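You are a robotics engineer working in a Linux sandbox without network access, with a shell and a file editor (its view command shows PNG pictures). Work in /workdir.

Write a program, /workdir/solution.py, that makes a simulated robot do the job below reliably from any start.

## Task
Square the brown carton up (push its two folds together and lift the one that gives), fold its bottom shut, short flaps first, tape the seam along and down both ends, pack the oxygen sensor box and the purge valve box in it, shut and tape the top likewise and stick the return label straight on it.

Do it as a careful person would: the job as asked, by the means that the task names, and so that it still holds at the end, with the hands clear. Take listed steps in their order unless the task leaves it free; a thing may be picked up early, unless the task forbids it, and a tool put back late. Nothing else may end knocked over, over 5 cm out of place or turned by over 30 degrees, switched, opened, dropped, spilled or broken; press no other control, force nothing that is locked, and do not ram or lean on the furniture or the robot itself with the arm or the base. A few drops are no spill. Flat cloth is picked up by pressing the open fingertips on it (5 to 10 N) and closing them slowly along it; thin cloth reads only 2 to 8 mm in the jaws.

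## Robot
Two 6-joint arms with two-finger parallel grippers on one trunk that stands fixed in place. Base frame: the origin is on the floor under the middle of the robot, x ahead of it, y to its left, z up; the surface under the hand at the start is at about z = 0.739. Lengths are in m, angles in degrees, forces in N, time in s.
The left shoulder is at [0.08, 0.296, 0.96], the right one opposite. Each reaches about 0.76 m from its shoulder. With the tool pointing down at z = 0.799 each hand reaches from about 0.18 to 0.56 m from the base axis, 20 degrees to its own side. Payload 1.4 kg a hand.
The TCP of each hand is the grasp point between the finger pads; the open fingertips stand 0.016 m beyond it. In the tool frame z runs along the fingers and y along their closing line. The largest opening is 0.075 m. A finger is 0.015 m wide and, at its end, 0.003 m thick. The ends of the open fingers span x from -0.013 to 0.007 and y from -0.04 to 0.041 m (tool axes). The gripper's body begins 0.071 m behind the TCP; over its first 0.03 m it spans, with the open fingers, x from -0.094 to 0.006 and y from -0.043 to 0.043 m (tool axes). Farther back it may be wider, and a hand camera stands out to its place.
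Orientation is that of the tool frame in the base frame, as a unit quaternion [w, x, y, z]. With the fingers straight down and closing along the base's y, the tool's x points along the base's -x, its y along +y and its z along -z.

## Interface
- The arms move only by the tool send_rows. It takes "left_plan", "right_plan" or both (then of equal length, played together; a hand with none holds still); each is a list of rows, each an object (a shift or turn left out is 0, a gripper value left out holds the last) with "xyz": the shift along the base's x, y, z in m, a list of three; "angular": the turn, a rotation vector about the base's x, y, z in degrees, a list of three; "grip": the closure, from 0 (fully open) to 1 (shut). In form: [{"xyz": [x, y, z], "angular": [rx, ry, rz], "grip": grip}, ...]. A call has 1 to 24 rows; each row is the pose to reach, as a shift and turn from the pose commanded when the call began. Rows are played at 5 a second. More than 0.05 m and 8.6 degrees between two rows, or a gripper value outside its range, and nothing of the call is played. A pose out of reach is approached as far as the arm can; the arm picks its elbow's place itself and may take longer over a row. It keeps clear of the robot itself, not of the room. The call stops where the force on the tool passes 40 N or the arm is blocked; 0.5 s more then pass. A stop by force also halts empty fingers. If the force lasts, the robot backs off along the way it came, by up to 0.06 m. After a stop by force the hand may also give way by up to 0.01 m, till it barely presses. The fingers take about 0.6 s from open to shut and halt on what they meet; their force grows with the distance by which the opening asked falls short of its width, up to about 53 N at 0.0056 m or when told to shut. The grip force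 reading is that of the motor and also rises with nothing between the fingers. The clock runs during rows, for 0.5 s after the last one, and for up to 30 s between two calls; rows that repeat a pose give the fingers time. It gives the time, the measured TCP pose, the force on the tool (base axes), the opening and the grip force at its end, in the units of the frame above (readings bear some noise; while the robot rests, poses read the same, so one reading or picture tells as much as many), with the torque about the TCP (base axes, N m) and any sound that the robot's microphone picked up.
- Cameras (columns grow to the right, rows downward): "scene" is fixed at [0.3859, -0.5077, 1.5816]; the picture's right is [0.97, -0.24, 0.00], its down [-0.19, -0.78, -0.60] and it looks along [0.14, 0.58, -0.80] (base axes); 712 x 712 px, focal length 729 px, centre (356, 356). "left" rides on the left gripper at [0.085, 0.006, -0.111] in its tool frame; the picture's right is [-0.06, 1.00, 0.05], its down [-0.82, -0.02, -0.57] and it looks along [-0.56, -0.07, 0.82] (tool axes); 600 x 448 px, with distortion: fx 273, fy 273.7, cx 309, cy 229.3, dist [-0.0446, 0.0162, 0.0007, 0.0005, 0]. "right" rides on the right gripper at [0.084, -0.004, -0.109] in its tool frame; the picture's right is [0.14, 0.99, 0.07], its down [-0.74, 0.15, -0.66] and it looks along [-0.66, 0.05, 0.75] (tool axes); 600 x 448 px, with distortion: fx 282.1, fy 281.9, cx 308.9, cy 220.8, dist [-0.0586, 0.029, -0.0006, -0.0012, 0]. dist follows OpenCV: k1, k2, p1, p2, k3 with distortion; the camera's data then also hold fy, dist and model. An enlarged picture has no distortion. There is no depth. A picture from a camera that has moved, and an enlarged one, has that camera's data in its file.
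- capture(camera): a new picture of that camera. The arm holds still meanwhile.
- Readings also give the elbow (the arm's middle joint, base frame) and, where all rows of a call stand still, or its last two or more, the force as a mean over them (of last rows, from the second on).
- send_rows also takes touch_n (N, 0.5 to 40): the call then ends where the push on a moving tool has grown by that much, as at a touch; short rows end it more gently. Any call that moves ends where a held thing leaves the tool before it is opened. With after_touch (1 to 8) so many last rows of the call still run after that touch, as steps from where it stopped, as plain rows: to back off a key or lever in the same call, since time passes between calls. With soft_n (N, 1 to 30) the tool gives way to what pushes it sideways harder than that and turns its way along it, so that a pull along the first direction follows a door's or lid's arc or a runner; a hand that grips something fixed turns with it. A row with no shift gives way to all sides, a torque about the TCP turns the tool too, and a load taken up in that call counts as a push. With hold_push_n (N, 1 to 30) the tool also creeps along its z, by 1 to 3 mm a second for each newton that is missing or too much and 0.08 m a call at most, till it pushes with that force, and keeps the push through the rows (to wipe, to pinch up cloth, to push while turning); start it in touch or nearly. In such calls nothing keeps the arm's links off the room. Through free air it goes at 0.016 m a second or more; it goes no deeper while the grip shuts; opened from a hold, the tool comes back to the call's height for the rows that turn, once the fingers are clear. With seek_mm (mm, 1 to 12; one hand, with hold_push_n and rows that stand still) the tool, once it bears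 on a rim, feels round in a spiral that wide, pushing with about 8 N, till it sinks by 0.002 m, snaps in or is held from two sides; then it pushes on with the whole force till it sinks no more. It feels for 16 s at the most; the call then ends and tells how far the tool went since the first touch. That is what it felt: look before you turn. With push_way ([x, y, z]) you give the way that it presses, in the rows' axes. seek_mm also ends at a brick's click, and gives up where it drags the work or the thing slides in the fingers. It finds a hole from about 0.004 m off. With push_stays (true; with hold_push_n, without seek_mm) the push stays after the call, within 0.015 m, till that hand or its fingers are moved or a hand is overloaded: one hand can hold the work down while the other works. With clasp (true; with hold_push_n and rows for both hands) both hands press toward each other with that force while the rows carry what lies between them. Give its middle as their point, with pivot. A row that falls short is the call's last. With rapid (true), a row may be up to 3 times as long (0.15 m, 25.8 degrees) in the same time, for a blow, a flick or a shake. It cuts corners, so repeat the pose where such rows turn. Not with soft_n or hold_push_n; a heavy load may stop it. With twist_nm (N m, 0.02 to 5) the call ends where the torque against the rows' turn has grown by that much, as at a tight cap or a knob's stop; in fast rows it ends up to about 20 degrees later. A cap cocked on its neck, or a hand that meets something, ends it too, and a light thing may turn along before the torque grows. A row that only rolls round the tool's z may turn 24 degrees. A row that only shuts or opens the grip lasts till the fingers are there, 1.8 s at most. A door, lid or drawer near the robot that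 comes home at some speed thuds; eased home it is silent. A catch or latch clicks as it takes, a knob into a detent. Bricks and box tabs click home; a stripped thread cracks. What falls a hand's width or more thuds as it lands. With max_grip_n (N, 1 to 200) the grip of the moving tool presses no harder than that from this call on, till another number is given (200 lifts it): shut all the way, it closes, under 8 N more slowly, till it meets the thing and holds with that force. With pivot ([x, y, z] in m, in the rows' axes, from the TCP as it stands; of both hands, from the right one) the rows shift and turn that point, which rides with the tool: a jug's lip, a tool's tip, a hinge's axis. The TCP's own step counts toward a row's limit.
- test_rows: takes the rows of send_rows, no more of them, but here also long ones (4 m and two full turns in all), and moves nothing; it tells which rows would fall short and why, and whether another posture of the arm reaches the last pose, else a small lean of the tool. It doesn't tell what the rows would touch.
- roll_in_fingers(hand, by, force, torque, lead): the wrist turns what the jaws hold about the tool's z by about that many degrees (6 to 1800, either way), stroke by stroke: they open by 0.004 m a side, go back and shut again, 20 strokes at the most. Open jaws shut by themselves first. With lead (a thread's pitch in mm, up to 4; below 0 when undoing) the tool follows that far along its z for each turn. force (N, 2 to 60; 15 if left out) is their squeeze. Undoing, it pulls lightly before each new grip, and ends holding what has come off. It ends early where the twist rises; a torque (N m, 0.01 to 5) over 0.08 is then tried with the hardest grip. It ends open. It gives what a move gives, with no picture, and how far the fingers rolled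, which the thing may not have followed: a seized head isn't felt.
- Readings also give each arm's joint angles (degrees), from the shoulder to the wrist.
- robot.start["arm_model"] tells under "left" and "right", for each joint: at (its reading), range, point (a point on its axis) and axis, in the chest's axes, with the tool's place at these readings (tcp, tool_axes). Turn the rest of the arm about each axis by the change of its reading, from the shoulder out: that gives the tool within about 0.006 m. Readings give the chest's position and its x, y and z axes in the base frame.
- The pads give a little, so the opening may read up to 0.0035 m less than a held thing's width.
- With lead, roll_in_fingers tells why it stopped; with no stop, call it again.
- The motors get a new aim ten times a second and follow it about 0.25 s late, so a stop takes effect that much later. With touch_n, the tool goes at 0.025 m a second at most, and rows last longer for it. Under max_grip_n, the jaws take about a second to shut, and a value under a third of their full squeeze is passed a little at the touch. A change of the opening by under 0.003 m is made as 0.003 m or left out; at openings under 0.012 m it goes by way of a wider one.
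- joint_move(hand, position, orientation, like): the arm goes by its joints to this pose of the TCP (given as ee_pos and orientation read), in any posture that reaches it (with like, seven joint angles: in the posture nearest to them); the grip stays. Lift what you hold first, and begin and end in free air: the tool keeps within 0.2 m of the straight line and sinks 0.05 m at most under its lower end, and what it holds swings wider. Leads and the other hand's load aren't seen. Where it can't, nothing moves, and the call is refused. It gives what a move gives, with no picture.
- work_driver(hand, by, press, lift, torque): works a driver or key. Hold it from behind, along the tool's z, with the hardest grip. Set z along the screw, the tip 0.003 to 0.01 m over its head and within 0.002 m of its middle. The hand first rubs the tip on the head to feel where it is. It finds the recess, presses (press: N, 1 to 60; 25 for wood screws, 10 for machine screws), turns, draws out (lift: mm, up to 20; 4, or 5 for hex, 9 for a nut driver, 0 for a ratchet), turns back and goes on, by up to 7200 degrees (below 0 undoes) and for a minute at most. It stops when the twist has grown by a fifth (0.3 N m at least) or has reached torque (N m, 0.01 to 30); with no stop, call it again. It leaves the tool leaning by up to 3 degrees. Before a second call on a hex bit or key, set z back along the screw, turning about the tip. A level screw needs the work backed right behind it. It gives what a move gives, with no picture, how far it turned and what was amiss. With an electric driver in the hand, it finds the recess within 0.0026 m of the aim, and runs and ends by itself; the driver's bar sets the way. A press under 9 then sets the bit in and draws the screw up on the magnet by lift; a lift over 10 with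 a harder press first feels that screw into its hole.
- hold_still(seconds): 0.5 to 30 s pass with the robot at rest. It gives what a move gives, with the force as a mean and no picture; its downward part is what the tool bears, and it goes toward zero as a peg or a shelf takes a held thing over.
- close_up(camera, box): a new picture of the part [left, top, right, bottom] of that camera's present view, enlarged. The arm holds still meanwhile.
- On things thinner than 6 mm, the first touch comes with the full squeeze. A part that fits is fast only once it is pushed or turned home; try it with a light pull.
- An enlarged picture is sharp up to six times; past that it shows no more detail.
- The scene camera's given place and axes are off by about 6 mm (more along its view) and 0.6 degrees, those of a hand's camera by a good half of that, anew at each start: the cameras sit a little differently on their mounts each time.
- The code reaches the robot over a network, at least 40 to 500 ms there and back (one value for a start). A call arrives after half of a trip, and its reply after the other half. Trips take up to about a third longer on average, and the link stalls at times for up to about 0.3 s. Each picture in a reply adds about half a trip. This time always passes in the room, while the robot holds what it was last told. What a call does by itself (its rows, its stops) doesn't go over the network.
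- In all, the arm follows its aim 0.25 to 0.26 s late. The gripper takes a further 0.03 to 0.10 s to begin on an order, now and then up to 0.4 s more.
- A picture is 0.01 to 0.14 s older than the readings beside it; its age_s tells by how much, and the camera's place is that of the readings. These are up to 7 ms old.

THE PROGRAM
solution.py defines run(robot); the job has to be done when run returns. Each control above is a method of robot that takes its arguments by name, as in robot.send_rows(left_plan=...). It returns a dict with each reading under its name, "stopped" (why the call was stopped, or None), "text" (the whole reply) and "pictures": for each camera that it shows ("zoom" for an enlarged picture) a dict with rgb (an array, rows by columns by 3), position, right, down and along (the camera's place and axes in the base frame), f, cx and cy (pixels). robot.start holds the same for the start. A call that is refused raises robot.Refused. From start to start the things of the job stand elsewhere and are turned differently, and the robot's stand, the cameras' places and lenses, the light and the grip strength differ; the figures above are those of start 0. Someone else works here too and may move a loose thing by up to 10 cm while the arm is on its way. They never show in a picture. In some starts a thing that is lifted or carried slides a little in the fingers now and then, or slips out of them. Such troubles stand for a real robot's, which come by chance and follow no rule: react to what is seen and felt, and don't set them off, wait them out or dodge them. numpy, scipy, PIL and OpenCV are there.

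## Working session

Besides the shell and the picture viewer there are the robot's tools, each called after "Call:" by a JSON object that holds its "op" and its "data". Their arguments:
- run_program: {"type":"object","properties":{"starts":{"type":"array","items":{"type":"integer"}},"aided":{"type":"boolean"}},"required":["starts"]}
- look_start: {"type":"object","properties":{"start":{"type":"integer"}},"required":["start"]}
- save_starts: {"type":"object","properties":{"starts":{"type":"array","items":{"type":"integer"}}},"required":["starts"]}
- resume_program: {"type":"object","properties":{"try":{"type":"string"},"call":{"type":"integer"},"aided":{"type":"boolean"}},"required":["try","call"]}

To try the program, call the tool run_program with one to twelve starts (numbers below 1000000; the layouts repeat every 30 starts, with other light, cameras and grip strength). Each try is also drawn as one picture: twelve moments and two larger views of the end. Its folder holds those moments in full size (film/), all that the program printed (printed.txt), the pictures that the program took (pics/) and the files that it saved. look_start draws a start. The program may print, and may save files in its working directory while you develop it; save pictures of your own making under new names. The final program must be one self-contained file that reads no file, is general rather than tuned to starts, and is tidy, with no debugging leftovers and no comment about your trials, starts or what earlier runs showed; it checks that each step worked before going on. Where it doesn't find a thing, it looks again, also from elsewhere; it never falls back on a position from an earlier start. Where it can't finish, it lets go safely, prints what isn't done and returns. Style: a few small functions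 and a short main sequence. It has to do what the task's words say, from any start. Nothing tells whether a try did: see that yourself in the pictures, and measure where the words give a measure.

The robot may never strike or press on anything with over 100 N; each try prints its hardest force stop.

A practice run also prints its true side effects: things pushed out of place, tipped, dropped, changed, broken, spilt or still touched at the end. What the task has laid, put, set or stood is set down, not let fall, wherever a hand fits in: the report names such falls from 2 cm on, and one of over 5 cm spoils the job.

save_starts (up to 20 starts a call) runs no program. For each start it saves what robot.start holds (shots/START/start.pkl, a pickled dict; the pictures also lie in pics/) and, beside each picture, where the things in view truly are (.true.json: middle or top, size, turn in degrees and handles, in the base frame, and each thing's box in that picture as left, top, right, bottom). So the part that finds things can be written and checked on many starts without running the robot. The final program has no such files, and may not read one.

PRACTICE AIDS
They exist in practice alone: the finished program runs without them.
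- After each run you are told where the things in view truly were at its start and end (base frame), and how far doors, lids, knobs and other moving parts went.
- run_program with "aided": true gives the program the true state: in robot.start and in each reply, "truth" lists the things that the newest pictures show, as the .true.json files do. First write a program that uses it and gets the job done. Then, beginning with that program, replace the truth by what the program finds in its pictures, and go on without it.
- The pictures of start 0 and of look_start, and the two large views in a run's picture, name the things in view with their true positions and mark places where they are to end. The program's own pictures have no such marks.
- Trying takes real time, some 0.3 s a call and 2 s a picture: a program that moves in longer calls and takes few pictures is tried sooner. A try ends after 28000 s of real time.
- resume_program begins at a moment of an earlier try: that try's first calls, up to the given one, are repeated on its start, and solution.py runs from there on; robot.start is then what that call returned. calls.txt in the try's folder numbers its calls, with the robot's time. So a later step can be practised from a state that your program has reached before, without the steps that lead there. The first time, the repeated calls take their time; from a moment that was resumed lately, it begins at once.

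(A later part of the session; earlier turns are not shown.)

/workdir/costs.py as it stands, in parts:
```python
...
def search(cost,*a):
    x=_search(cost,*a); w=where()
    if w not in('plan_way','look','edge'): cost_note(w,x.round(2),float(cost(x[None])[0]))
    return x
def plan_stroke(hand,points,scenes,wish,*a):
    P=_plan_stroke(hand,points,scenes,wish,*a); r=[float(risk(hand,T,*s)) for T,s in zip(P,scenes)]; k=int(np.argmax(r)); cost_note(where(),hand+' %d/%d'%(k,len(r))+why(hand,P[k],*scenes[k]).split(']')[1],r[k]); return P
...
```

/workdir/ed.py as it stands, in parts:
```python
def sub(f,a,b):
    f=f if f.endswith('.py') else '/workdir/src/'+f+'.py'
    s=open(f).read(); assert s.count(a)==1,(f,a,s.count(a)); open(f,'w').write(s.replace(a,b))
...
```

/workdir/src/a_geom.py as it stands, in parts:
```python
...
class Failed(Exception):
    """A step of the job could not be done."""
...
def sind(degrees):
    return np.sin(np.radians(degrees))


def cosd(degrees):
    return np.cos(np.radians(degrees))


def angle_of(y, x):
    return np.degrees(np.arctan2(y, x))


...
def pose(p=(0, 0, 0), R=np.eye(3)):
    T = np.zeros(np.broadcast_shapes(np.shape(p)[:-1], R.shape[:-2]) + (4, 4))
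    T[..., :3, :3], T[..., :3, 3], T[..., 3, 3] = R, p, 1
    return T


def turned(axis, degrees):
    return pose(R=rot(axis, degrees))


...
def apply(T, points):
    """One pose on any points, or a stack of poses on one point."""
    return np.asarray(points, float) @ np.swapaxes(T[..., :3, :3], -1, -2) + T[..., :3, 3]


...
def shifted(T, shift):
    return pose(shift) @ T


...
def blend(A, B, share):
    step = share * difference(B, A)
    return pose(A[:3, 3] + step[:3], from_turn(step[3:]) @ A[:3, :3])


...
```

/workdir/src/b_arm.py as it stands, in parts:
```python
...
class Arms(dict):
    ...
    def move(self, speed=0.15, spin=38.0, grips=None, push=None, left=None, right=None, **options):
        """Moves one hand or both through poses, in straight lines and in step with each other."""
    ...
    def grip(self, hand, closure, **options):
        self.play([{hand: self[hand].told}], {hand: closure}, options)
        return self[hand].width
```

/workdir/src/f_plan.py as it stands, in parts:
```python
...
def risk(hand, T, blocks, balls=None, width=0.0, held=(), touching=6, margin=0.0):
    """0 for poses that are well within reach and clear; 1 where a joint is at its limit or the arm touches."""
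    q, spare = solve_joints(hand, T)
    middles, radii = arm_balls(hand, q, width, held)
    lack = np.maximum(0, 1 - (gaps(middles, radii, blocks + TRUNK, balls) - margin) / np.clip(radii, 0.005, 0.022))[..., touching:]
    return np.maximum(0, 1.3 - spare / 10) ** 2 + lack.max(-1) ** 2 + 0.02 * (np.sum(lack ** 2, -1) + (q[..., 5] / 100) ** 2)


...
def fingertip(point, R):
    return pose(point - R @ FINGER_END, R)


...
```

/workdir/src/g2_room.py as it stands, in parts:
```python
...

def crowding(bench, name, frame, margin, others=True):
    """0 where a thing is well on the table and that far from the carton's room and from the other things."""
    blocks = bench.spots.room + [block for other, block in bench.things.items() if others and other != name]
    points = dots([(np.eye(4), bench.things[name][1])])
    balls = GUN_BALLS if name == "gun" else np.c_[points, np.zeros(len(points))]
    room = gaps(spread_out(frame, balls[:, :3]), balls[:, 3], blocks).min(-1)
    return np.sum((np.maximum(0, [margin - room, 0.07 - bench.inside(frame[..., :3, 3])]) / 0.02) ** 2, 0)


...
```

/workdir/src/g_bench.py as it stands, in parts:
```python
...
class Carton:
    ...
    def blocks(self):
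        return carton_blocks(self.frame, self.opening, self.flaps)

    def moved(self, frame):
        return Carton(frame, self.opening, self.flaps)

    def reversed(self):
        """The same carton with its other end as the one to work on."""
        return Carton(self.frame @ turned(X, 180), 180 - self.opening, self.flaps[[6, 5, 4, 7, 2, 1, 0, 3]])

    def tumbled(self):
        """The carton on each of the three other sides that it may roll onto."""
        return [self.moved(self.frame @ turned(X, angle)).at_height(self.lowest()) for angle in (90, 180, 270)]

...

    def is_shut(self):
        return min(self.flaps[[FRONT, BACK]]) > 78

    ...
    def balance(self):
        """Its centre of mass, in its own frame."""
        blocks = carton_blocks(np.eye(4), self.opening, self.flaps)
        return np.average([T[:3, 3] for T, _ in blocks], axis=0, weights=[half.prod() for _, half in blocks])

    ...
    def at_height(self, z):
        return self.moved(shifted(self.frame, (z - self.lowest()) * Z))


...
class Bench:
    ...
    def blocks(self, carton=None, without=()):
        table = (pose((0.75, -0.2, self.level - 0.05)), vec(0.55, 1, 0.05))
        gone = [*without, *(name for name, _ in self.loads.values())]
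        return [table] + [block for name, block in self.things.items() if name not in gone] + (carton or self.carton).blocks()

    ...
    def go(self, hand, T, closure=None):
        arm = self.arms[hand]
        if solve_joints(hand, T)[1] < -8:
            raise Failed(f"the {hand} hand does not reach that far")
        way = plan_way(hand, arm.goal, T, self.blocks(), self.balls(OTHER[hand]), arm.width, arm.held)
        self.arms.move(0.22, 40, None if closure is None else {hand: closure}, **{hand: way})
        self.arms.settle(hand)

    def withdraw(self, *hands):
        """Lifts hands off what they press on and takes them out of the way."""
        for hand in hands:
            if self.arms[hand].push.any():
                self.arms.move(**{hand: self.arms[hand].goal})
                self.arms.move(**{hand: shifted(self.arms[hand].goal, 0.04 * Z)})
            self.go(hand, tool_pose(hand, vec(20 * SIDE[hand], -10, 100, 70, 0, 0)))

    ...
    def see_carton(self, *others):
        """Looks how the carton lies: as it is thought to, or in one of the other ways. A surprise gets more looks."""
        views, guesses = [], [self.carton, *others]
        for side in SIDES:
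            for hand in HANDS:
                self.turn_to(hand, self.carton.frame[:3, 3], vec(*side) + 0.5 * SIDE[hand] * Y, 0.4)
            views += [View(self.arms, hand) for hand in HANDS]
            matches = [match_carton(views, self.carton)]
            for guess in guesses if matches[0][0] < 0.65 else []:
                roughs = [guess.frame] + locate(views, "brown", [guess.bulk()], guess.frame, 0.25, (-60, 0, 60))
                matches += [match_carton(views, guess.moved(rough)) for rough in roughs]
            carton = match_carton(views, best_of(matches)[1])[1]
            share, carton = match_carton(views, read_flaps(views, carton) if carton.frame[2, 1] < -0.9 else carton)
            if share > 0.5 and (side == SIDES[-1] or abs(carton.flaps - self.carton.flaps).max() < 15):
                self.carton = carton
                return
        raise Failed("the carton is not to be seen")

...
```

```bash
cd /workdir && cat src/i_flaps.py src/k_pack.py; cat full.py xp.py off.py
```

```text
# --------------------------------------------------------- folding the flaps

PUSH_OFF, CREASE_TORQUES = 0.005, (0.45, 0.3, 0.45, 0.3)


def plan_crease(bench, hand, square, side, most):
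    """A pinch of a flap from above, in the frame of its crease, with which it can be tilted in that far."""
    stages = ((bench.carton, 0, 0.05, 0.04), (bench.carton, 0, 0, 0.04), (square, most, 0, 0), (square, most / 2, 0.05, 0.04))

    def grasp(x):
        return fingertip(vec(x[..., 2], -0.06, 0), aim(x[..., :1] * X + Y, np.sign(x[..., 1:2]) * X))

    def cost(x):
        return x[:, 0] ** 2 + (x[:, 2] / 0.08) ** 2 + sum(
            risk(hand, carton.hinge(side, angle) @ shifted(grasp(x), -off * Y),
                 bench.blocks(carton.folded([side], angle)), None, width, (), 24) for carton, angle, off, width in stages)

    return grasp(search(cost, (-1.2, -1, -0.05), (1.2, 1, 0.05), 60, 4))


def crease(bench, hand, side, most):
    """Pinches a flap, draws the carton to its place by it and tilts it in, until it keeps half of that angle."""
    arms, carton, rest = bench.arms, bench.carton, bench.carton.flaps[side]
    square = Carton(bench.spots.top_up if carton.flaps[4] > 45 else bench.spots.bottom_up, 90, carton.flaps)
    grasp = plan_crease(bench, hand, square, side, most)
    bench.withdraw(OTHER[hand])
    bench.go(hand, carton.hinge(side, rest) @ pose(-0.05 * Y) @ grasp, 0.5)
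    arms.move(0.1, **{hand: carton.hinge(side, rest) @ grasp})
    if arms.grip(hand, 1) < 0.001:
        raise Failed("the hand missed the flap")
    arms.move(0.06, 20, **{hand: square.hinge(side, rest) @ grasp})
    arms.move(0.06, 30, push={hand: -5 * Z}, **{hand: list(square.hinge(side, np.linspace(rest, most, 7)) @ grasp)})
    arms.robot.hold_still(seconds=4)
    arms.move(0.06, 30, **{hand: list(square.hinge(side, most * vec(0.85, 0.7, 0.52)) @ grasp)})
    arms.grip(hand, 0.5)
    arms.move(**{hand: square.hinge(side, most / 2) @ pose(-0.05 * Y) @ grasp})
    bench.carton = square.folded([side], most / 2)
    bench.see_carton()


class Fold:
    """One hand's way over the outside of a flap, in its own half and clear of the other hand's fold."""

    def __init__(self, bench, hand, side, radius, last, beside=None, ending=None):
        self.hand, self.side, self.radius, self.torque = hand, side, radius, CREASE_TORQUES[side]
        self.carton = Carton(bench.carton.frame, 90, bench.carton.flaps)
        self.angle = self.rest = bench.carton.flaps[side]
        self.angles = np.linspace(18, last, round(last / 18))
        outward = -self.carton.hinge(side, 0)[:3, 2]

        def wish(T, k):
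            middles, radii = arm_balls(hand, solve_joints(hand, T)[0], 0.0)
            own_half = np.min(((middles - self.carton.frame[:3, 3]) @ outward - radii)[..., :41], -1)
            return np.maximum(0, 0.6 - own_half / 0.015) ** 2 + (ending(T) if ending and self.angles[k] == last else 0)

        scenes = [(bench.blocks(self.carton.folded((side, side - 2), angle)),
                   beside and bench.balls(beside.hand, beside.place(angle))) for angle in self.angles]
        self.path = plan_stroke(hand, [self.carton.on_flap(side, a, radius, PUSH_OFF) for a in self.angles], scenes, wish)

    def place(self, angle, off=PUSH_OFF):
        step = np.interp(angle, self.angles[[0, -1]], (0, len(self.path) - 1.001))
        lean = blend(self.path[int(step)], self.path[int(step) + 1], step % 1)[:3, :3]
        return fingertip(self.carton.on_flap(self.side, angle, self.radius, off), lean)

    def push(self):
        share = np.clip((self.angle - self.rest) / 14, 0, 1)
        return share * self.torque / self.radius * self.carton.hinge(self.side, self.angle)[:3, 2]

    def keeps_up(self, arms):
        """Learns how stiff the crease is from how far the fingertip lags."""
        lag = apply(self.place(self.angle), FINGER_END) - arms[self.hand].tip()
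        usual = CREASE_TORQUES[self.side]
        self.torque = max(0.4 * usual, self.torque + 11 * lag @ self.carton.hinge(self.side, self.angle)[:3, 2])
        if self.torque > 3.2 * usual or length(lag) > 0.04:
            raise Failed("a flap did not fold")
        return abs(lag @ self.carton.hinge(self.side, self.angle)[:3, 2]) < 0.006


def bend(bench, folds, last):
    """Leads both fingertips round their creases together, so that their pushes balance."""
    arms, first = bench.arms, min(fold.rest for fold in folds)
    for fold in folds:
        bench.go(fold.hand, fold.place(fold.rest, 0.035), 1)
    arms.move(0.06, **{fold.hand: fold.place(fold.rest, 0.008) for fold in folds})
    for angle in np.linspace(min(first + 5, last), last, int((last - first) / 9) + 1):
        for fold in folds:
            fold.angle = max(fold.angle, angle)
        for _ in range(4):
            arms.move(0.06, push={fold.hand: fold.push() for fold in folds},
                      **{fold.hand: fold.place(fold.angle) for fold in folds})
            if all([fold.keeps_up(arms) for fold in folds]):
                break


def fold_short_flaps(bench):
    """Bends them just so far past level that they spring back to level."""
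    for side in (LEFT, RIGHT):
        if bench.carton.flaps[side] < 18:
            crease(bench, "right", side, 58)
    for last in (158, 167, 175):
        left = Fold(bench, "left", LEFT, 0.06, last)
        right = Fold(bench, "right", RIGHT, 0.06, last, left)
        bend(bench, (left, right), last)
        bench.arms.robot.hold_still(seconds=5)
        for angles in ((140, 120, 100), (75, 50)):
            bench.arms.move(0.08, **{fold.hand: [fold.place(angle) for angle in angles] for fold in (left, right)})
        bench.carton = left.carton.folded((LEFT, RIGHT), 92)
        bench.see_carton()
        if min(bench.carton.flaps[[LEFT, RIGHT]]) > 86:
            return
    raise Failed("the short flaps do not stay down")


def fold_long_flaps(bench):
    """Folds them and leaves the left hand on them, a finger on either side of the seam."""
    for side in (BACK, FRONT):
        if bench.carton.flaps[side] < 12:
            crease(bench, "left", side, 41)
    arms, face = bench.arms, bench.carton.face()

    def hold(across, tilt):
        return face @ fingertip(vec(0, across, PUSH_OFF), rot(X, -tilt) @ aim(X - Z, -X))

    holding = arm_balls("left", solve_joints("left", hold(0, 0))[0], 0.03)
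    left = Fold(bench, "left", BACK, 0.066, 90, None, lambda T: np.sum((T - hold(0.02, 20))[:, :3, :3] ** 2, (1, 2)))
    right = Fold(bench, "right", FRONT, 0.054, 90, left, lambda T: risk("right", T, [], holding))
    bend(bench, (left, right), 90)
    bench.carton = bench.carton.folded(range(4), 90)
    arms.move(0.03, push=dict(left=left.push(), right=1.3 * right.push()), left=hold(0.016, 8), right=right.place(90))
    arms.move(0.08, push=dict(left=left.push()), grips=dict(left=0.6), left=hold(0, 8))
    arms.move(0.02, 15, push=dict(left=1.7 * left.push()), left=hold(0, 0), right=right.place(90))
    arms.move(0.1, right=shifted(right.place(90) @ pose(-0.05 * Z), 0.02 * Z))
    arms.press(left=-22 * Z)
    if not read_flaps([bench.look("right", apply(face, 0.06 * X), face[:3, :3] @ (1, -0.2, 0.8), 0.3)], bench.carton).is_shut():
        raise Failed("a long flap has sprung up")


# -------------------------------------------------------------------- packing

def box_balls(half, grasp):
    r = half[2] / 2
    middles = [(x, y * (half[1] - r), z * r) for x in np.linspace(r - half[0], half[0] - r, 5) for y in (-1, 1) for z in (-1, 1)]
    return np.c_[apply(inv(grasp), middles), np.full(len(middles), r)]


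def plan_box_grasp(bench, name, place):
    """A grasp of a box that suits both where it is and where it is to go: the hand's poses on it, here and there."""
    frame, half = bench.things[name]
    blocks = bench.blocks(without=[name])

    def poses(x):
        offset, tilt, lean, first, second = x.T
        grasp = fingertip(vec(offset * (half[0] - 0.02), 0, half[2] - 0.022), rot(Y, tilt) @ aim(-Z, X))
        return turned(Z, 180 * (first > 0)) @ turned(X, lean) @ grasp, turned(Z, 180 * (second > 0)) @ grasp

    def cost(x):
        return (x[:, 2] / 12) ** 2 + 0.2 * x[:, 0] ** 2 + sum(
            risk("left", shifted(T @ grasp, up * Z), blocks, None, 2 * half[1] + spare, (), 0)
            for T, grasp, spare in zip((frame, place), poses(x), (0.02, 0.008)) for up in (0, 0.03))

    x = search(cost, (-1, -35, -18, -1, -1), (1, 35, 18, 1, 1), 200)
    return poses(x)


def plan_rise(bench, hand, T, height, width, held=()):
    """Poses that lift the hand out of a narrow place, leaning as the arm's reach asks."""
    blocks, shares = bench.blocks(), np.linspace(0, 1, 7)

    def poses(x):
        return [fingertip(apply(T, FINGER_END) + vec(s * x[..., 0], s * x[..., 1], 0.025 + s * (height - 0.025)),
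                          from_turn(s * x[..., 2:]) @ T[:3, :3]) for s in shares]

    def cost(x):
        return sum(risk(hand, stop, blocks, None, width, held, 0) for stop in poses(x)[1:]) + 0.3 * np.sum((x / bound) ** 2, 1)

    bound = vec(0.08, 0.08, 45, 45, 45)
    x = search(cost, -bound, bound, 120, 6)
    return poses(x)


def move_box(bench, name, place, height):
    """Takes a box and sets it down at a place, coming from that height over it."""
    arms, half, plans = bench.arms, bench.things[name][1], []

    def plan():
        plans.append(plan_box_grasp(bench, name, place))
        return plans[-1][0]

    bench.take(name, "left", bench.reach_for(name, "left", plan, 0.05, 0), 2 * half[1], 14)
    grasp, width = plans[-1][1], 2 * half[1] + 0.008
    arms["left"].carry(1.2, inv(grasp)[:3, 3], balls=box_balls(half, grasp))
    arms.move(0.08, left=shifted(arms["left"].goal, 0.04 * Z))
    rise = plan_rise(bench, "left", place @ grasp, height, width, arms["left"].held)
    bench.go("left", rise[-1])
    arms.move(0.09, 25, left=rise[-2::-1])
    arms.move(0.04, left=place @ grasp)
    bench.release("left", place, width)
    arms.move(0.12, left=rise)


def clear_boxes(bench):
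    """Sets boxes aside that lie where the carton needs room."""
    for name in sorted(BOXES, key=lambda name: -bench.things[name][0][1, 3]):
        def awkward(T):
            return ((length(T[..., :2, 3] - arm_foot("left")[:2]) - 0.38) / 0.12) ** 4

        if crowding(bench, name, bench.things[name][0], 0.04, False) > 0.7:
            move_box(bench, name, free_place(bench, name, 0.065, (0.25, 0.05, -90), (0.56, 0.5, 90), awkward), 0.05)


def pack(bench, name):
    """Stacks the boxes crosswise in the middle, where the short flaps can swing past them."""
    height = bench.things[name][1][2] + 2 * bench.things["green"][1][2] * (name == "blue")
    place = bench.carton.face() @ pose((BOARD - DEEP + height) * Z, rot(Z, 90 * (name == "blue")))
    for slack in (0.004, 0.006, 0.012) if name == "green" else (0.015, 0.02):
        move_box(bench, name, place, bench.level + DEEP + FLAP + 0.025 + bench.things[name][1][2] - place[2, 3])
        bench.find(name, "left", [bench.look("left", place[:3, 3], Z, 0.33)])
        if close_to(bench.things[name][0], place, slack, 12):
            return
    raise Failed(f"the {NAMES[name]} does not lie right in the carton")
# development wrapper for whole runs; exec'd by solution.py after FROM, UNTIL are set
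import harness,dev,time,pickle,traceback,builtins,glob,shutil
harness.load(globals()); _NAMES=NAMES; exec(open('/workdir/exp.py').read()); TRUE=NAMES; NAMES=_NAMES
TRACE=open('trace.txt','a'); DEV['step']=0
def tr(*a): builtins.print(f"{DEV['step']}[{harness.LOG[0].n}]",*a,file=TRACE,flush=True)
def print(*a):
    tr('!',*a)
    if str(a[0]).startswith(('Trouble','Stopped')): builtins.print(f"{DEV['step']}[{harness.LOG[0].n}]",' '.join(map(str,a))[:70])
harness.print=lambda *a:tr('!',*a)
exec(open('/workdir/costs.py').read())
def ints(a): return ' '.join('%d'%x for x in np.round(a))
def carton_state(guess=False):
    R=DEV['R']
    try:
        e=DEV['B'].carton; t=canon(Carton(*harness.true_carton(R,globals(),None)),e); d=difference(t.frame,e.frame)
        return f"off {ints(d[:3]*1000)}, {ints(d[3:])} op {t.opening:.0f} fl {ints(t.flaps[:4])}"+(f" / {e.opening:.0f} fl {ints(e.flaps[:4])}" if guess else '')
    except Exception as x: return f"at {ints(1000*e.frame[:3,3])} {heading(e.frame[:3,0]):.0f} op {e.opening:.0f} fl {ints(e.flaps)}" if guess else ''
def thing_off(k,frame):
    R=DEV['R']; t=R.truth and R.fresh.get(TRUE[k])
    if not t: return ''
    d=inv(frame)@R.mem['W']@pose(t['centre'],rot(Z,t['yaw']+90*(k=='label'))); return f"{k} off {ints(1000*d[:3,3])}, {wrap(heading(d[:3,0]),180):.0f} tilt {t['tilt']}"
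def caller():
    f=sys._getframe(); out=[]
    while f:
        n=f.f_code.co_filename
        if '/src/' in n and not n.endswith('b_arm.py') and f.f_code.co_name not in('<lambda>','<listcomp>','attempt','run'): out.append(f'{f.f_code.co_name}:{f.f_lineno}')
        f=f.f_back
    return '<'.join(out[:2])
def each_call(name,r):
    if 'B' not in DEV or name in('capture','close_up'): return
    B=DEV['B']; A=B.arms
    tr('.',caller(),carton_state(),'|',' ; '.join(ints(1000*(a.tip()-apply(a.goal,a.end)))+' F '+ints(a.force) for h in HANDS for a in [noted(A[h],r)]),
       *[thing_off(k,noted(A[h],r).at()@inv(g)) for h,(k,g) in B.loads.items()],r.get('heard',''))
def noted(a,r): b=Arm.__new__(Arm); b.__dict__.update(a.__dict__); b.note(r); return b
def after(cls,name,then):
    f=getattr(cls,name)
    def g(*a,**k): r=f(*a,**k); then(r,*a); return r
    setattr(cls,name,g)
def begun(r,B,*a):
    R=DEV['R']; DEV['B']=B; dev.saveviews(sys._getframe(2).f_locals['views'],R.truth)
    if R.truth:
        c=R.truth['brown carton']; R.mem['C']=C=B.carton.front(); R.mem['W']=C@inv(pose([*c['centre'][:2],c['foot_top_z'][0]],rot(Z,harness.true_yaw(R))))
        tr('calibrated',(1000*(C[:3,3]-[*c['centre'][:2],c['foot_top_z'][0]])).round(),turn_of(R.mem['W'][:3,:3]).round(1))
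after(Bench,'__init__',begun)
after(Bench,'find',lambda r,B,k,*a:tr('found',k,'%.2f'%DEV['share'],thing_off(k,B.things[k][0])))
after(Bench,'see_carton',lambda r,B,*a:tr('seen %.2f'%DEV['share'],carton_state(True)))
after(View,'__init__',lambda r,s,*a:'B' in DEV and pickle.dump(({k:x for k,x in s.__dict__.items() if k not in('tones','maps')},plain(DEV['B']),DEV['R'].truth and DEV['R'].fresh),open(f"view_{DEV['R'].n}.pkl",'wb')))
def shares(f):
    def g(*a,**k):
        r=f(*a,**k); n=DEV['R'].n,f,isinstance(a[1],str) and a[1]; DEV['share']=max(r[0],DEV['share']) if DEV.get('at')==n else r[0]; DEV['at']=n; return r
    return g
match_thing,match_carton=shares(match_thing),shares(match_carton)
def plain(B): return {k:(v.__dict__ if k in('carton','spots') else v) for k,v in B.__dict__.items() if k!='arms'}
def revive(d,A):
    B=Bench.__new__(Bench); B.__dict__.update(d); B.arms=A; B.carton=Carton(**d['carton']); B.spots=Spots.__new__(Spots); B.spots.__dict__.update(d.get('spots',{})); return B
_run,_attempt=run,attempt
def attempt(B,step):
    k=DEV['step']=DEV.get('next',FROM[1] if FROM else 0); DEV['next']=k+1
    pickle.dump((DEV['R'].n,plain(B),{h:a.__dict__ for h,a in B.arms.items()}),open(f'step_{k}.pkl','wb')); tr('STEP',ALL[k][0])
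    _attempt(B,step)
    pickle.dump((DEV['R'].n,plain(B),{h:a.__dict__ for h,a in B.arms.items()}),open(f'step_{k+1}.pkl','wb'))
ALL=STEPS; STEPS=ALL[FROM[1] if FROM else 0:UNTIL]
def run(robot):
    global survey,Arms
    t0=time.time(); shutil.copytree('/workdir/src','src',dirs_exist_ok=True)
    if FROM:
        n,d,arms=pickle.load(open(f'/workdir/runs/{FROM[0]}/step_{FROM[1]}.pkl','rb')); R,A=harness.begin(robot,globals(),FROM[0],n)
        for h in A: A[h].__dict__.update(arms[h]); A[h].note(R.start)
        B=DEV['B']=revive(d,A); survey=lambda arms:B
    else: R,A=harness.begin(robot,globals())
    DEV['R']=R; Arms=lambda robot:A; R.hook=each_call
    try:
        if FROM and 'prepare' in globals(): prepare(B)
        _run(R)
    except Exception: tr('!',traceback.format_exc()); builtins.print(traceback.format_exc()[-300:])
    builtins.print('calls',R.n,'%.0f s real'%(time.time()-t0))
# experiments from any call: exec after RUN, CALL, STEP are set; define act(B,A,R)
import sys; sys.path.insert(0,'/workdir')
FROM=None; UNTIL=0
exec(open('/workdir/full.py').read())
def run(robot):
    n,d,arms=pickle.load(open(f'/workdir/runs/{RUN}/step_{STEP}.pkl','rb')); R,A=harness.begin(robot,globals(),RUN,CALL)
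    B=DEV['B']=revive(d,A); DEV['R']=R; DEV['step']=STEP; shutil.copytree('/workdir/src','src',dirs_exist_ok=True)
    B.carton=canon(Carton(*harness.true_carton(R,globals(),None)),B.carton); R.hook=each_call
    try: act(B,A,R)
    except Exception: tr('!',traceback.format_exc()[-400:])
import sys,types; sys.path.insert(0,'/workdir')
import harness,dev; harness.load(globals()); exec(open('/workdir/exp.py').read())
def note(*a): pass
def fake(carton,things={}):
    arms={h:types.SimpleNamespace(hand=h,goal=tool_pose(h,vec(40*SIDE[h],-20,100,60,0,0)),width=0.0,held=()) for h in HANDS}
    return Bench(arms,0.74,carton.at_height(0.74),dict(things))
def lying(x,y,a,t=0,flaps=np.zeros(8),opening=90): return Carton(pose((x,y,0.9),rot(Z,a)@rot(X,t)),opening,flaps).at_height(0.74)
def layout(s):
    T=dev.truth(s); c=T.get('brown carton')
    if not c: return None
    things={k:(pose((*t['centre'][:2],0.74+t['size'][2]/2),rot(Z,t['yaw'])),np.array(t['size'])/2) for k,n in dict(blue='oxygen sensor box',green='purge valve box',feeder='label feeder',gun='red tape gun').items() for t in [T.get(n)] if t}
    return c['centre'][0],c['centre'][1],c['yaw'],things
class FakeRobot:
    """plays rows without physics"""
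    def __init__(s,start): s.start=start; s.r=dict(start); s.n=0; s.T={h:read_pose(start,h) for h in HANDS}; harness.LOG[0]=s
    def send_rows(s,**k):
        s.n+=1
        for h in HANDS:
            if h+'_plan' in k:
                a=s.A[h]; T=inv(a.stand)@a.goal; q=solve_joints(h,T)[0]; f=link_frames(h,q); T=tool_pose(h,q-a.zero-joint_give(weight_torques(f)+a.burden(f),a.way))
                s.r[h+'_ee_pos']=T[:3,3]; s.r[h+'_orientation']=np.roll(Rotation.from_matrix(T[:3,:3]).as_quat(),1)
                if 'grip' in k[h+'_plan'][-1]: s.r[h+'_grip_width']=max(0.002,0.075*(1-k[h+'_plan'][-1]['grip']))
        return dict(s.r,stopped=None,text='')
    def hold_still(s,**k): s.n+=1; return dict(s.r)
def dry(run,n):
    L=[l for l in harness.readlog(run) if l['n']<=n]; st=[l['reply'] for l in L if 'left_ee_pos' in l['reply']][-1]
    R=FakeRobot(st); A=R.A=Arms(R)
    for h in A: A[h].__dict__.update(L[-1]['arms'][h]); A[h].note(st)
    R.mem=L[-1]['mem']; R.truth={}
    for l in L: harness.Log.note(R,l['reply'])
    W=R.mem['W']; things={k:(W@pose(t['centre'],rot(Z,t['yaw'])),np.array(t['size'])/2) for k,n in dict(blue='oxygen sensor box',green='purge valve box',feeder='label feeder',label='return label',gun='red tape gun').items() for t in [R.truth.get(n)] if t}
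    return R,A,Bench(A,R.mem['C'][2,3],Carton(*harness.true_carton(R,globals(),None)),things)
def note(what,hand,value,least=0.0):
    if not what.startswith('bend'): print(f'  {what} {hand} {value:.2f}')
def cached(s):
    vs,T,C,W,raw=pickle.load(open(f'/workdir/cache/{s}.pkl','rb')); out=[]
    for d in vs:
        v=View.__new__(View); v.__dict__.update(d); out.append(v); v.maps={}; v.tones=np.log(cv2.GaussianBlur(v.rgb,(0,0),0.7).astype(np.float32)+60)
    true={k:(W@pose(t['centre'],rot(Z,t['yaw'])),np.array(t['size'])/2) for k,n in dict(NAMES,leaflet='leaflet').items() for t in [T.get(n) or dev.truth(s).get(n)] if t}
    return out,true,C,raw
CACHED=(0,1,2,3,4,5,7,8,9,10,11,14,15,16,18)
_cached=cached
def cached(s,balance=True):
    vs,true,C,raw=_cached(s)
    for v in vs: v.cast=np.zeros(3,np.float32)
    if balance: balance_colours({h:types.SimpleNamespace() for h in HANDS},vs,C)
    return vs,true,C,raw
def revived(run,k):
    n,d,arms=pickle.load(open(f'/workdir/runs/{run}/step_{k}.pkl','rb'))
    L=[l for l in harness.readlog(run) if l['n']<=n]; st=[l['reply'] for l in L if 'left_ee_pos' in l['reply']][-1]
    R=FakeRobot(st); A=R.A=Arms(R)
    for h in A: A[h].__dict__.update(arms[h]); A[h].note(st)
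    B=Bench.__new__(Bench); B.__dict__.update(d); B.arms=A; B.carton=Carton(**d['carton']); B.spots=Spots.__new__(Spots); B.spots.__dict__.update(d['spots']); return B
```

```bash
cd /workdir && cat > src/h_turn.py <<'EOF'


# -------------------------------------------------------- turning the carton

SCOOP = 18.0


def lead_carton(bench, pin, *legs):
    """Takes the carton between two fingertips, on a line through `pin`, and leads it through lists of frames."""
    arms, frames = bench.arms, np.array(sum(legs, [bench.carton.frame]))
    scenes = [(bench.blocks(bench.carton.moved(frame)),) for frame in frames]
    inward = {hand: SIDE[hand] * frames[:, :3, 0] for hand in HANDS}
    paths = {hand: plan_stroke(hand, apply(frames, pin - SIDE[hand] * (LONG / 2 + BOARD + 0.002) * X), scenes,
                               lambda T, k: 0.15 * (1 - T[:, :3, 2] @ inward[hand][k]), 25) for hand in HANDS}

    def tips_at(k, gap=0.0):
        return {hand: shifted(paths[hand][k], -gap * inward[hand][k]) for hand in HANDS}

    for hand, T in tips_at(0, 0.02).items():
        bench.go(hand, T, 1)
    arms.move(0.05, **tips_at(0))
    done = 0
    for count in (1, *map(len, legs)):
        done += count
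        arms.move(0.08, push={hand: 8 * inward[hand][done - 1] for hand in HANDS},
                  **{hand: paths[hand][done - count:done] for hand in HANDS})
        if (arms["right"].tip() - arms["left"].tip()) @ inward["left"][done - 1] < LONG - 0.008:
            break
    arms.move(**tips_at(done - 1))
    arms.move(0.08, **tips_at(done - 1, 0.03))
    bench.carton = bench.carton.moved(frames[done - 1]).at_height(bench.level)
    bench.see_carton(*bench.carton.tumbled())


def glide(start, goal):
    return [blend(start, goal, share) for share in (0.25, 0.5, 0.75, 1)]


def lay_on_side(bench):
    """Lifts the carton beside its middle, so that it swings onto its side, and sets it down."""
    carton = bench.carton
    pin = carton.balance() + 0.058 * Z
    frames = [carton.moved(carton.frame @ turned(X, -tilt)).at_height(bench.level).frame for tilt in (27, 54, 90, 90)]
    frames = [shifted(frame, (apply(carton.frame, pin) - apply(frame, pin)) * (1, 1, 0)) for frame in frames]
    frames[2][2, 3] += apply(frames[1], pin)[2] + 0.015 - apply(frames[2], pin)[2]
    lead_carton(bench, pin, frames[:3], frames[3:], glide(frames[3], bench.spots.lying))


def plan_pinch(bench, goal):
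    """Poses that scoop up the edge of the lying carton's upper flap and tip the carton over its far edge."""
    carton, edge = bench.carton, vec(0, -DEEP / 2 - FLAP, (SHORT + BOARD) / 2)
    end, heel = carton.moved(goal), -edge - FLAP * sind(carton.flaps[4]) * Y
    _, ahead, below = carton.balance() - edge - 0.028 * Y

    def tipped(base, angle, about):
        stage = base.moved(base.frame @ pose(about, rot(X, angle)) @ pose(-about))
        return stage.at_height(bench.level)

    raised, leant = tipped(carton, -angle_of(ahead, -below), edge), tipped(end, 32, heel)
    stages = [tipped(carton, -SCOOP, edge), raised] \
        + [carton.moved(blend(raised.frame, leant.frame, share)).at_height(bench.level + 0.03) for share in (0, 0.5, 1)] \
        + [leant, tipped(end, 16, heel), end]

    def poses(x):
        grasp = fingertip(edge + vec(x[..., 2], 0.028, 0), rot(Z, x[..., 0]) @ aim(Y, X) @ rot(Z, 180 * (x[..., 1] > 0)))
        path = [stage.frame @ grasp for stage in stages]
        return [shifted(path[0], apply(carton.frame, edge) - apply(stages[0].frame, edge))] + path + [path[-1] @ pose(-0.05 / cosd(x[..., :1]) * Z)]

    def cost(x):
        return sum(risk("left", T, blocks, None, 0.03, (), 24) for T, blocks in zip(poses(x), scenes)) + (x[:, 0] / 150) ** 2 + (x[:, 2] / 0.06) ** 2

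    scenes = [bench.blocks(stage) for stage in [carton] + stages + [end]]
    x = search(cost, (-65, -1, -0.03), (65, 1, 0.03), 80, 5)
    return poses(x)


def stand_on_end(bench):
    """Stands the lying carton up, with the end that faces the robot on top."""
    arms, carton, goal = bench.arms, bench.carton, bench.spots.upright(bench.carton)
    if carton.stands():
        return
    path = plan_pinch(bench, goal)
    slope = carton.frame[:3, :3] @ rot(X, -SCOOP)
    ready = shifted(path[0], 0.014 * slope[:, 2])
    bench.withdraw("right")
    bench.go("left", shifted(ready, -0.05 * slope[:, 1]), 0.35)
    arms.move(0.08, left=[ready, shifted(ready, 0.025 * Z)])
    arms.move(0.08, grips=dict(left=1), left=shifted(path[0], 0.06 * Z))
    arms.move(0.1, 30, left=path[1:6])
    arms.move(0.08, 25, left=path[6:-1] + [shifted(path[-2], 0.022 * Z)] * 6 + [path[-2]])
    arms.grip("left", 0.6)
    arms.move(left=path[-1])
    bench.carton = carton.moved(goal)
    bench.see_carton(carton)
    if not bench.carton.stands():
        raise Failed("the carton does not stand on its end")


def turn_over(bench):
    """Lays the carton on its side and then stands it on its bottom."""
    if bench.carton.is_shut():
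        bench.carton = bench.carton.reversed()
    if bench.carton.reversed().stands():
        lay_on_side(bench)
    if bench.carton.reversed().stands():
        raise Failed("the carton did not swing onto its side")
    stand_on_end(bench)
EOF
python3 - <<'EOF'
from ed import *
sub('src/g_bench.py','''    def is_shut(self):''','''    def stands(self):
        """Whether the working end is on top."""
        return self.frame[2, 1] < -0.9

    def is_shut(self):''')
sub('src/g_bench.py','if carton.frame[2, 1] < -0.9 else carton','if carton.stands() else carton')
sub('src/g2_room.py','''

def crowding(''','''
    def upright(self, carton):
        return self.top_up if carton.reversed().is_shut() else self.bottom_up


def crowding(''')
sub('src/i_flaps.py','bench.spots.top_up if carton.flaps[4] > 45 else bench.spots.bottom_up','bench.spots.upright(carton)')
EOF
cat ed.py | head -20; cat whole.py; ls runs | tail -20
```

```text
def sub(f,a,b):
    f=f if f.endswith('.py') else '/workdir/src/'+f+'.py'
    s=open(f).read(); assert s.count(a)==1,(f,a,s.count(a)); open(f,'w').write(s.replace(a,b))
def put(f,name,new):
    """replaces a top-level function or class, or a method (name with 4 blanks before it)"""
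    import re
    f='/workdir/src/'+f+'.py'; s=open(f).read(); ind=name[:len(name)-len(name.lstrip())]
    m=re.search(r'^%s(def|class) %s\b.*?(?=\n\n+ {0,%d}[^\s]|\Z)'%(ind,name.strip(),len(ind)),s,re.S|re.M); assert m,name
    open(f,'w').write((s[:m.start()]+new.strip('\n')+s[m.end():]).rstrip('\n')+'\n')
"""dry run of the whole job on recorded layouts: whole.py first last layouts..."""
import os; os.environ['OMP_NUM_THREADS']=os.environ['OPENBLAS_NUM_THREADS']='1'
exec(open('/workdir/off.py').read())
import time
LAY=pickle.load(open('/workdir/cache/lay.pkl','rb')); OUT=[]
exec(open('/workdir/costs.py').read())
LIM={'way':0.9,'choose_spot':1,'free_place':1,'Fold':0.8,'plan_crease':1.5,'plan_box':1.5,'plan_rise':2,'carry':0.8,'plan_pinch':1,'slide':0.8,'plan_label':1,'hold_b':0.4,'':1}
def cost_note(what,hand,value):
    if value>=[l for k,l in LIM.items() if what.startswith(k)][0]: OUT.append(f"{what} {hand if isinstance(hand,str) or what=='plan_crease' else ''} {value:.1f}")
Bench.find=lambda *a:None
Bench.see_carton=lambda s,*a:[s.look(h,s.carton.frame[:3,3],vec(*SIDES[0])+0.5*SIDE[h]*Y,0.4) for h in HANDS]
View=lambda *a:None
def _take(s,name,hand,grasp,width,force): s.loads[hand]=name,grasp; s.arms.grip(hand,1-width/0.075)
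Bench.take=_take
def bench_of(s):
    C,things,E=LAY[s]; st=dev.start(s); R=FakeRobot(st); A=R.A=Arms(R)
    for h in HANDS: A[h].mount=inv(A[h].read)@camera_pose(st['pictures'][h])
    A.swing(dict(left=1,right=1),**{h:tool_pose(h,vec(*q)) for h,q in zip(HANDS,LOOKOUTS[-1])})
    B=Bench(A,C,E); B.things=dict(things)
    B.things['leaflet']=things['leaflet'][0]@turned(Y,-60)@pose((0.15,0,-0.02)),vec(0.15,0.22,0.02)
    B.things['feeder']=things['label'][0]@pose((0.026,0,-FEEDER[2])),FEEDER; B.spots=Spots(B); return B
if __name__=='__main__':
  for s in map(int,sys.argv[2:]):
    t0=time.time(); OUT.clear(); B=bench_of(s)
    for k,(name,step) in enumerate(STEPS[:int(sys.argv[1])]):
        OUT.append(f'#{k}')
        try: step(B)
        except Failed as e: OUT.append(f'FAILED {e}')
    print(s,'; '.join(OUT).replace('; #',' #').replace('  ',' '),'%.0fs %d calls'%(time.time()-t0,B.arms.robot.n),flush=True)
094_start5
095_start5
096_start4
097_start4
098_start4
099_start4
100_start4
101_start0
101_start1
101_start2
101_start3
101_start5
101_start7
102_start1
103_start1
104_start2
105_start1
106_start1
107_start0
108_start0
```

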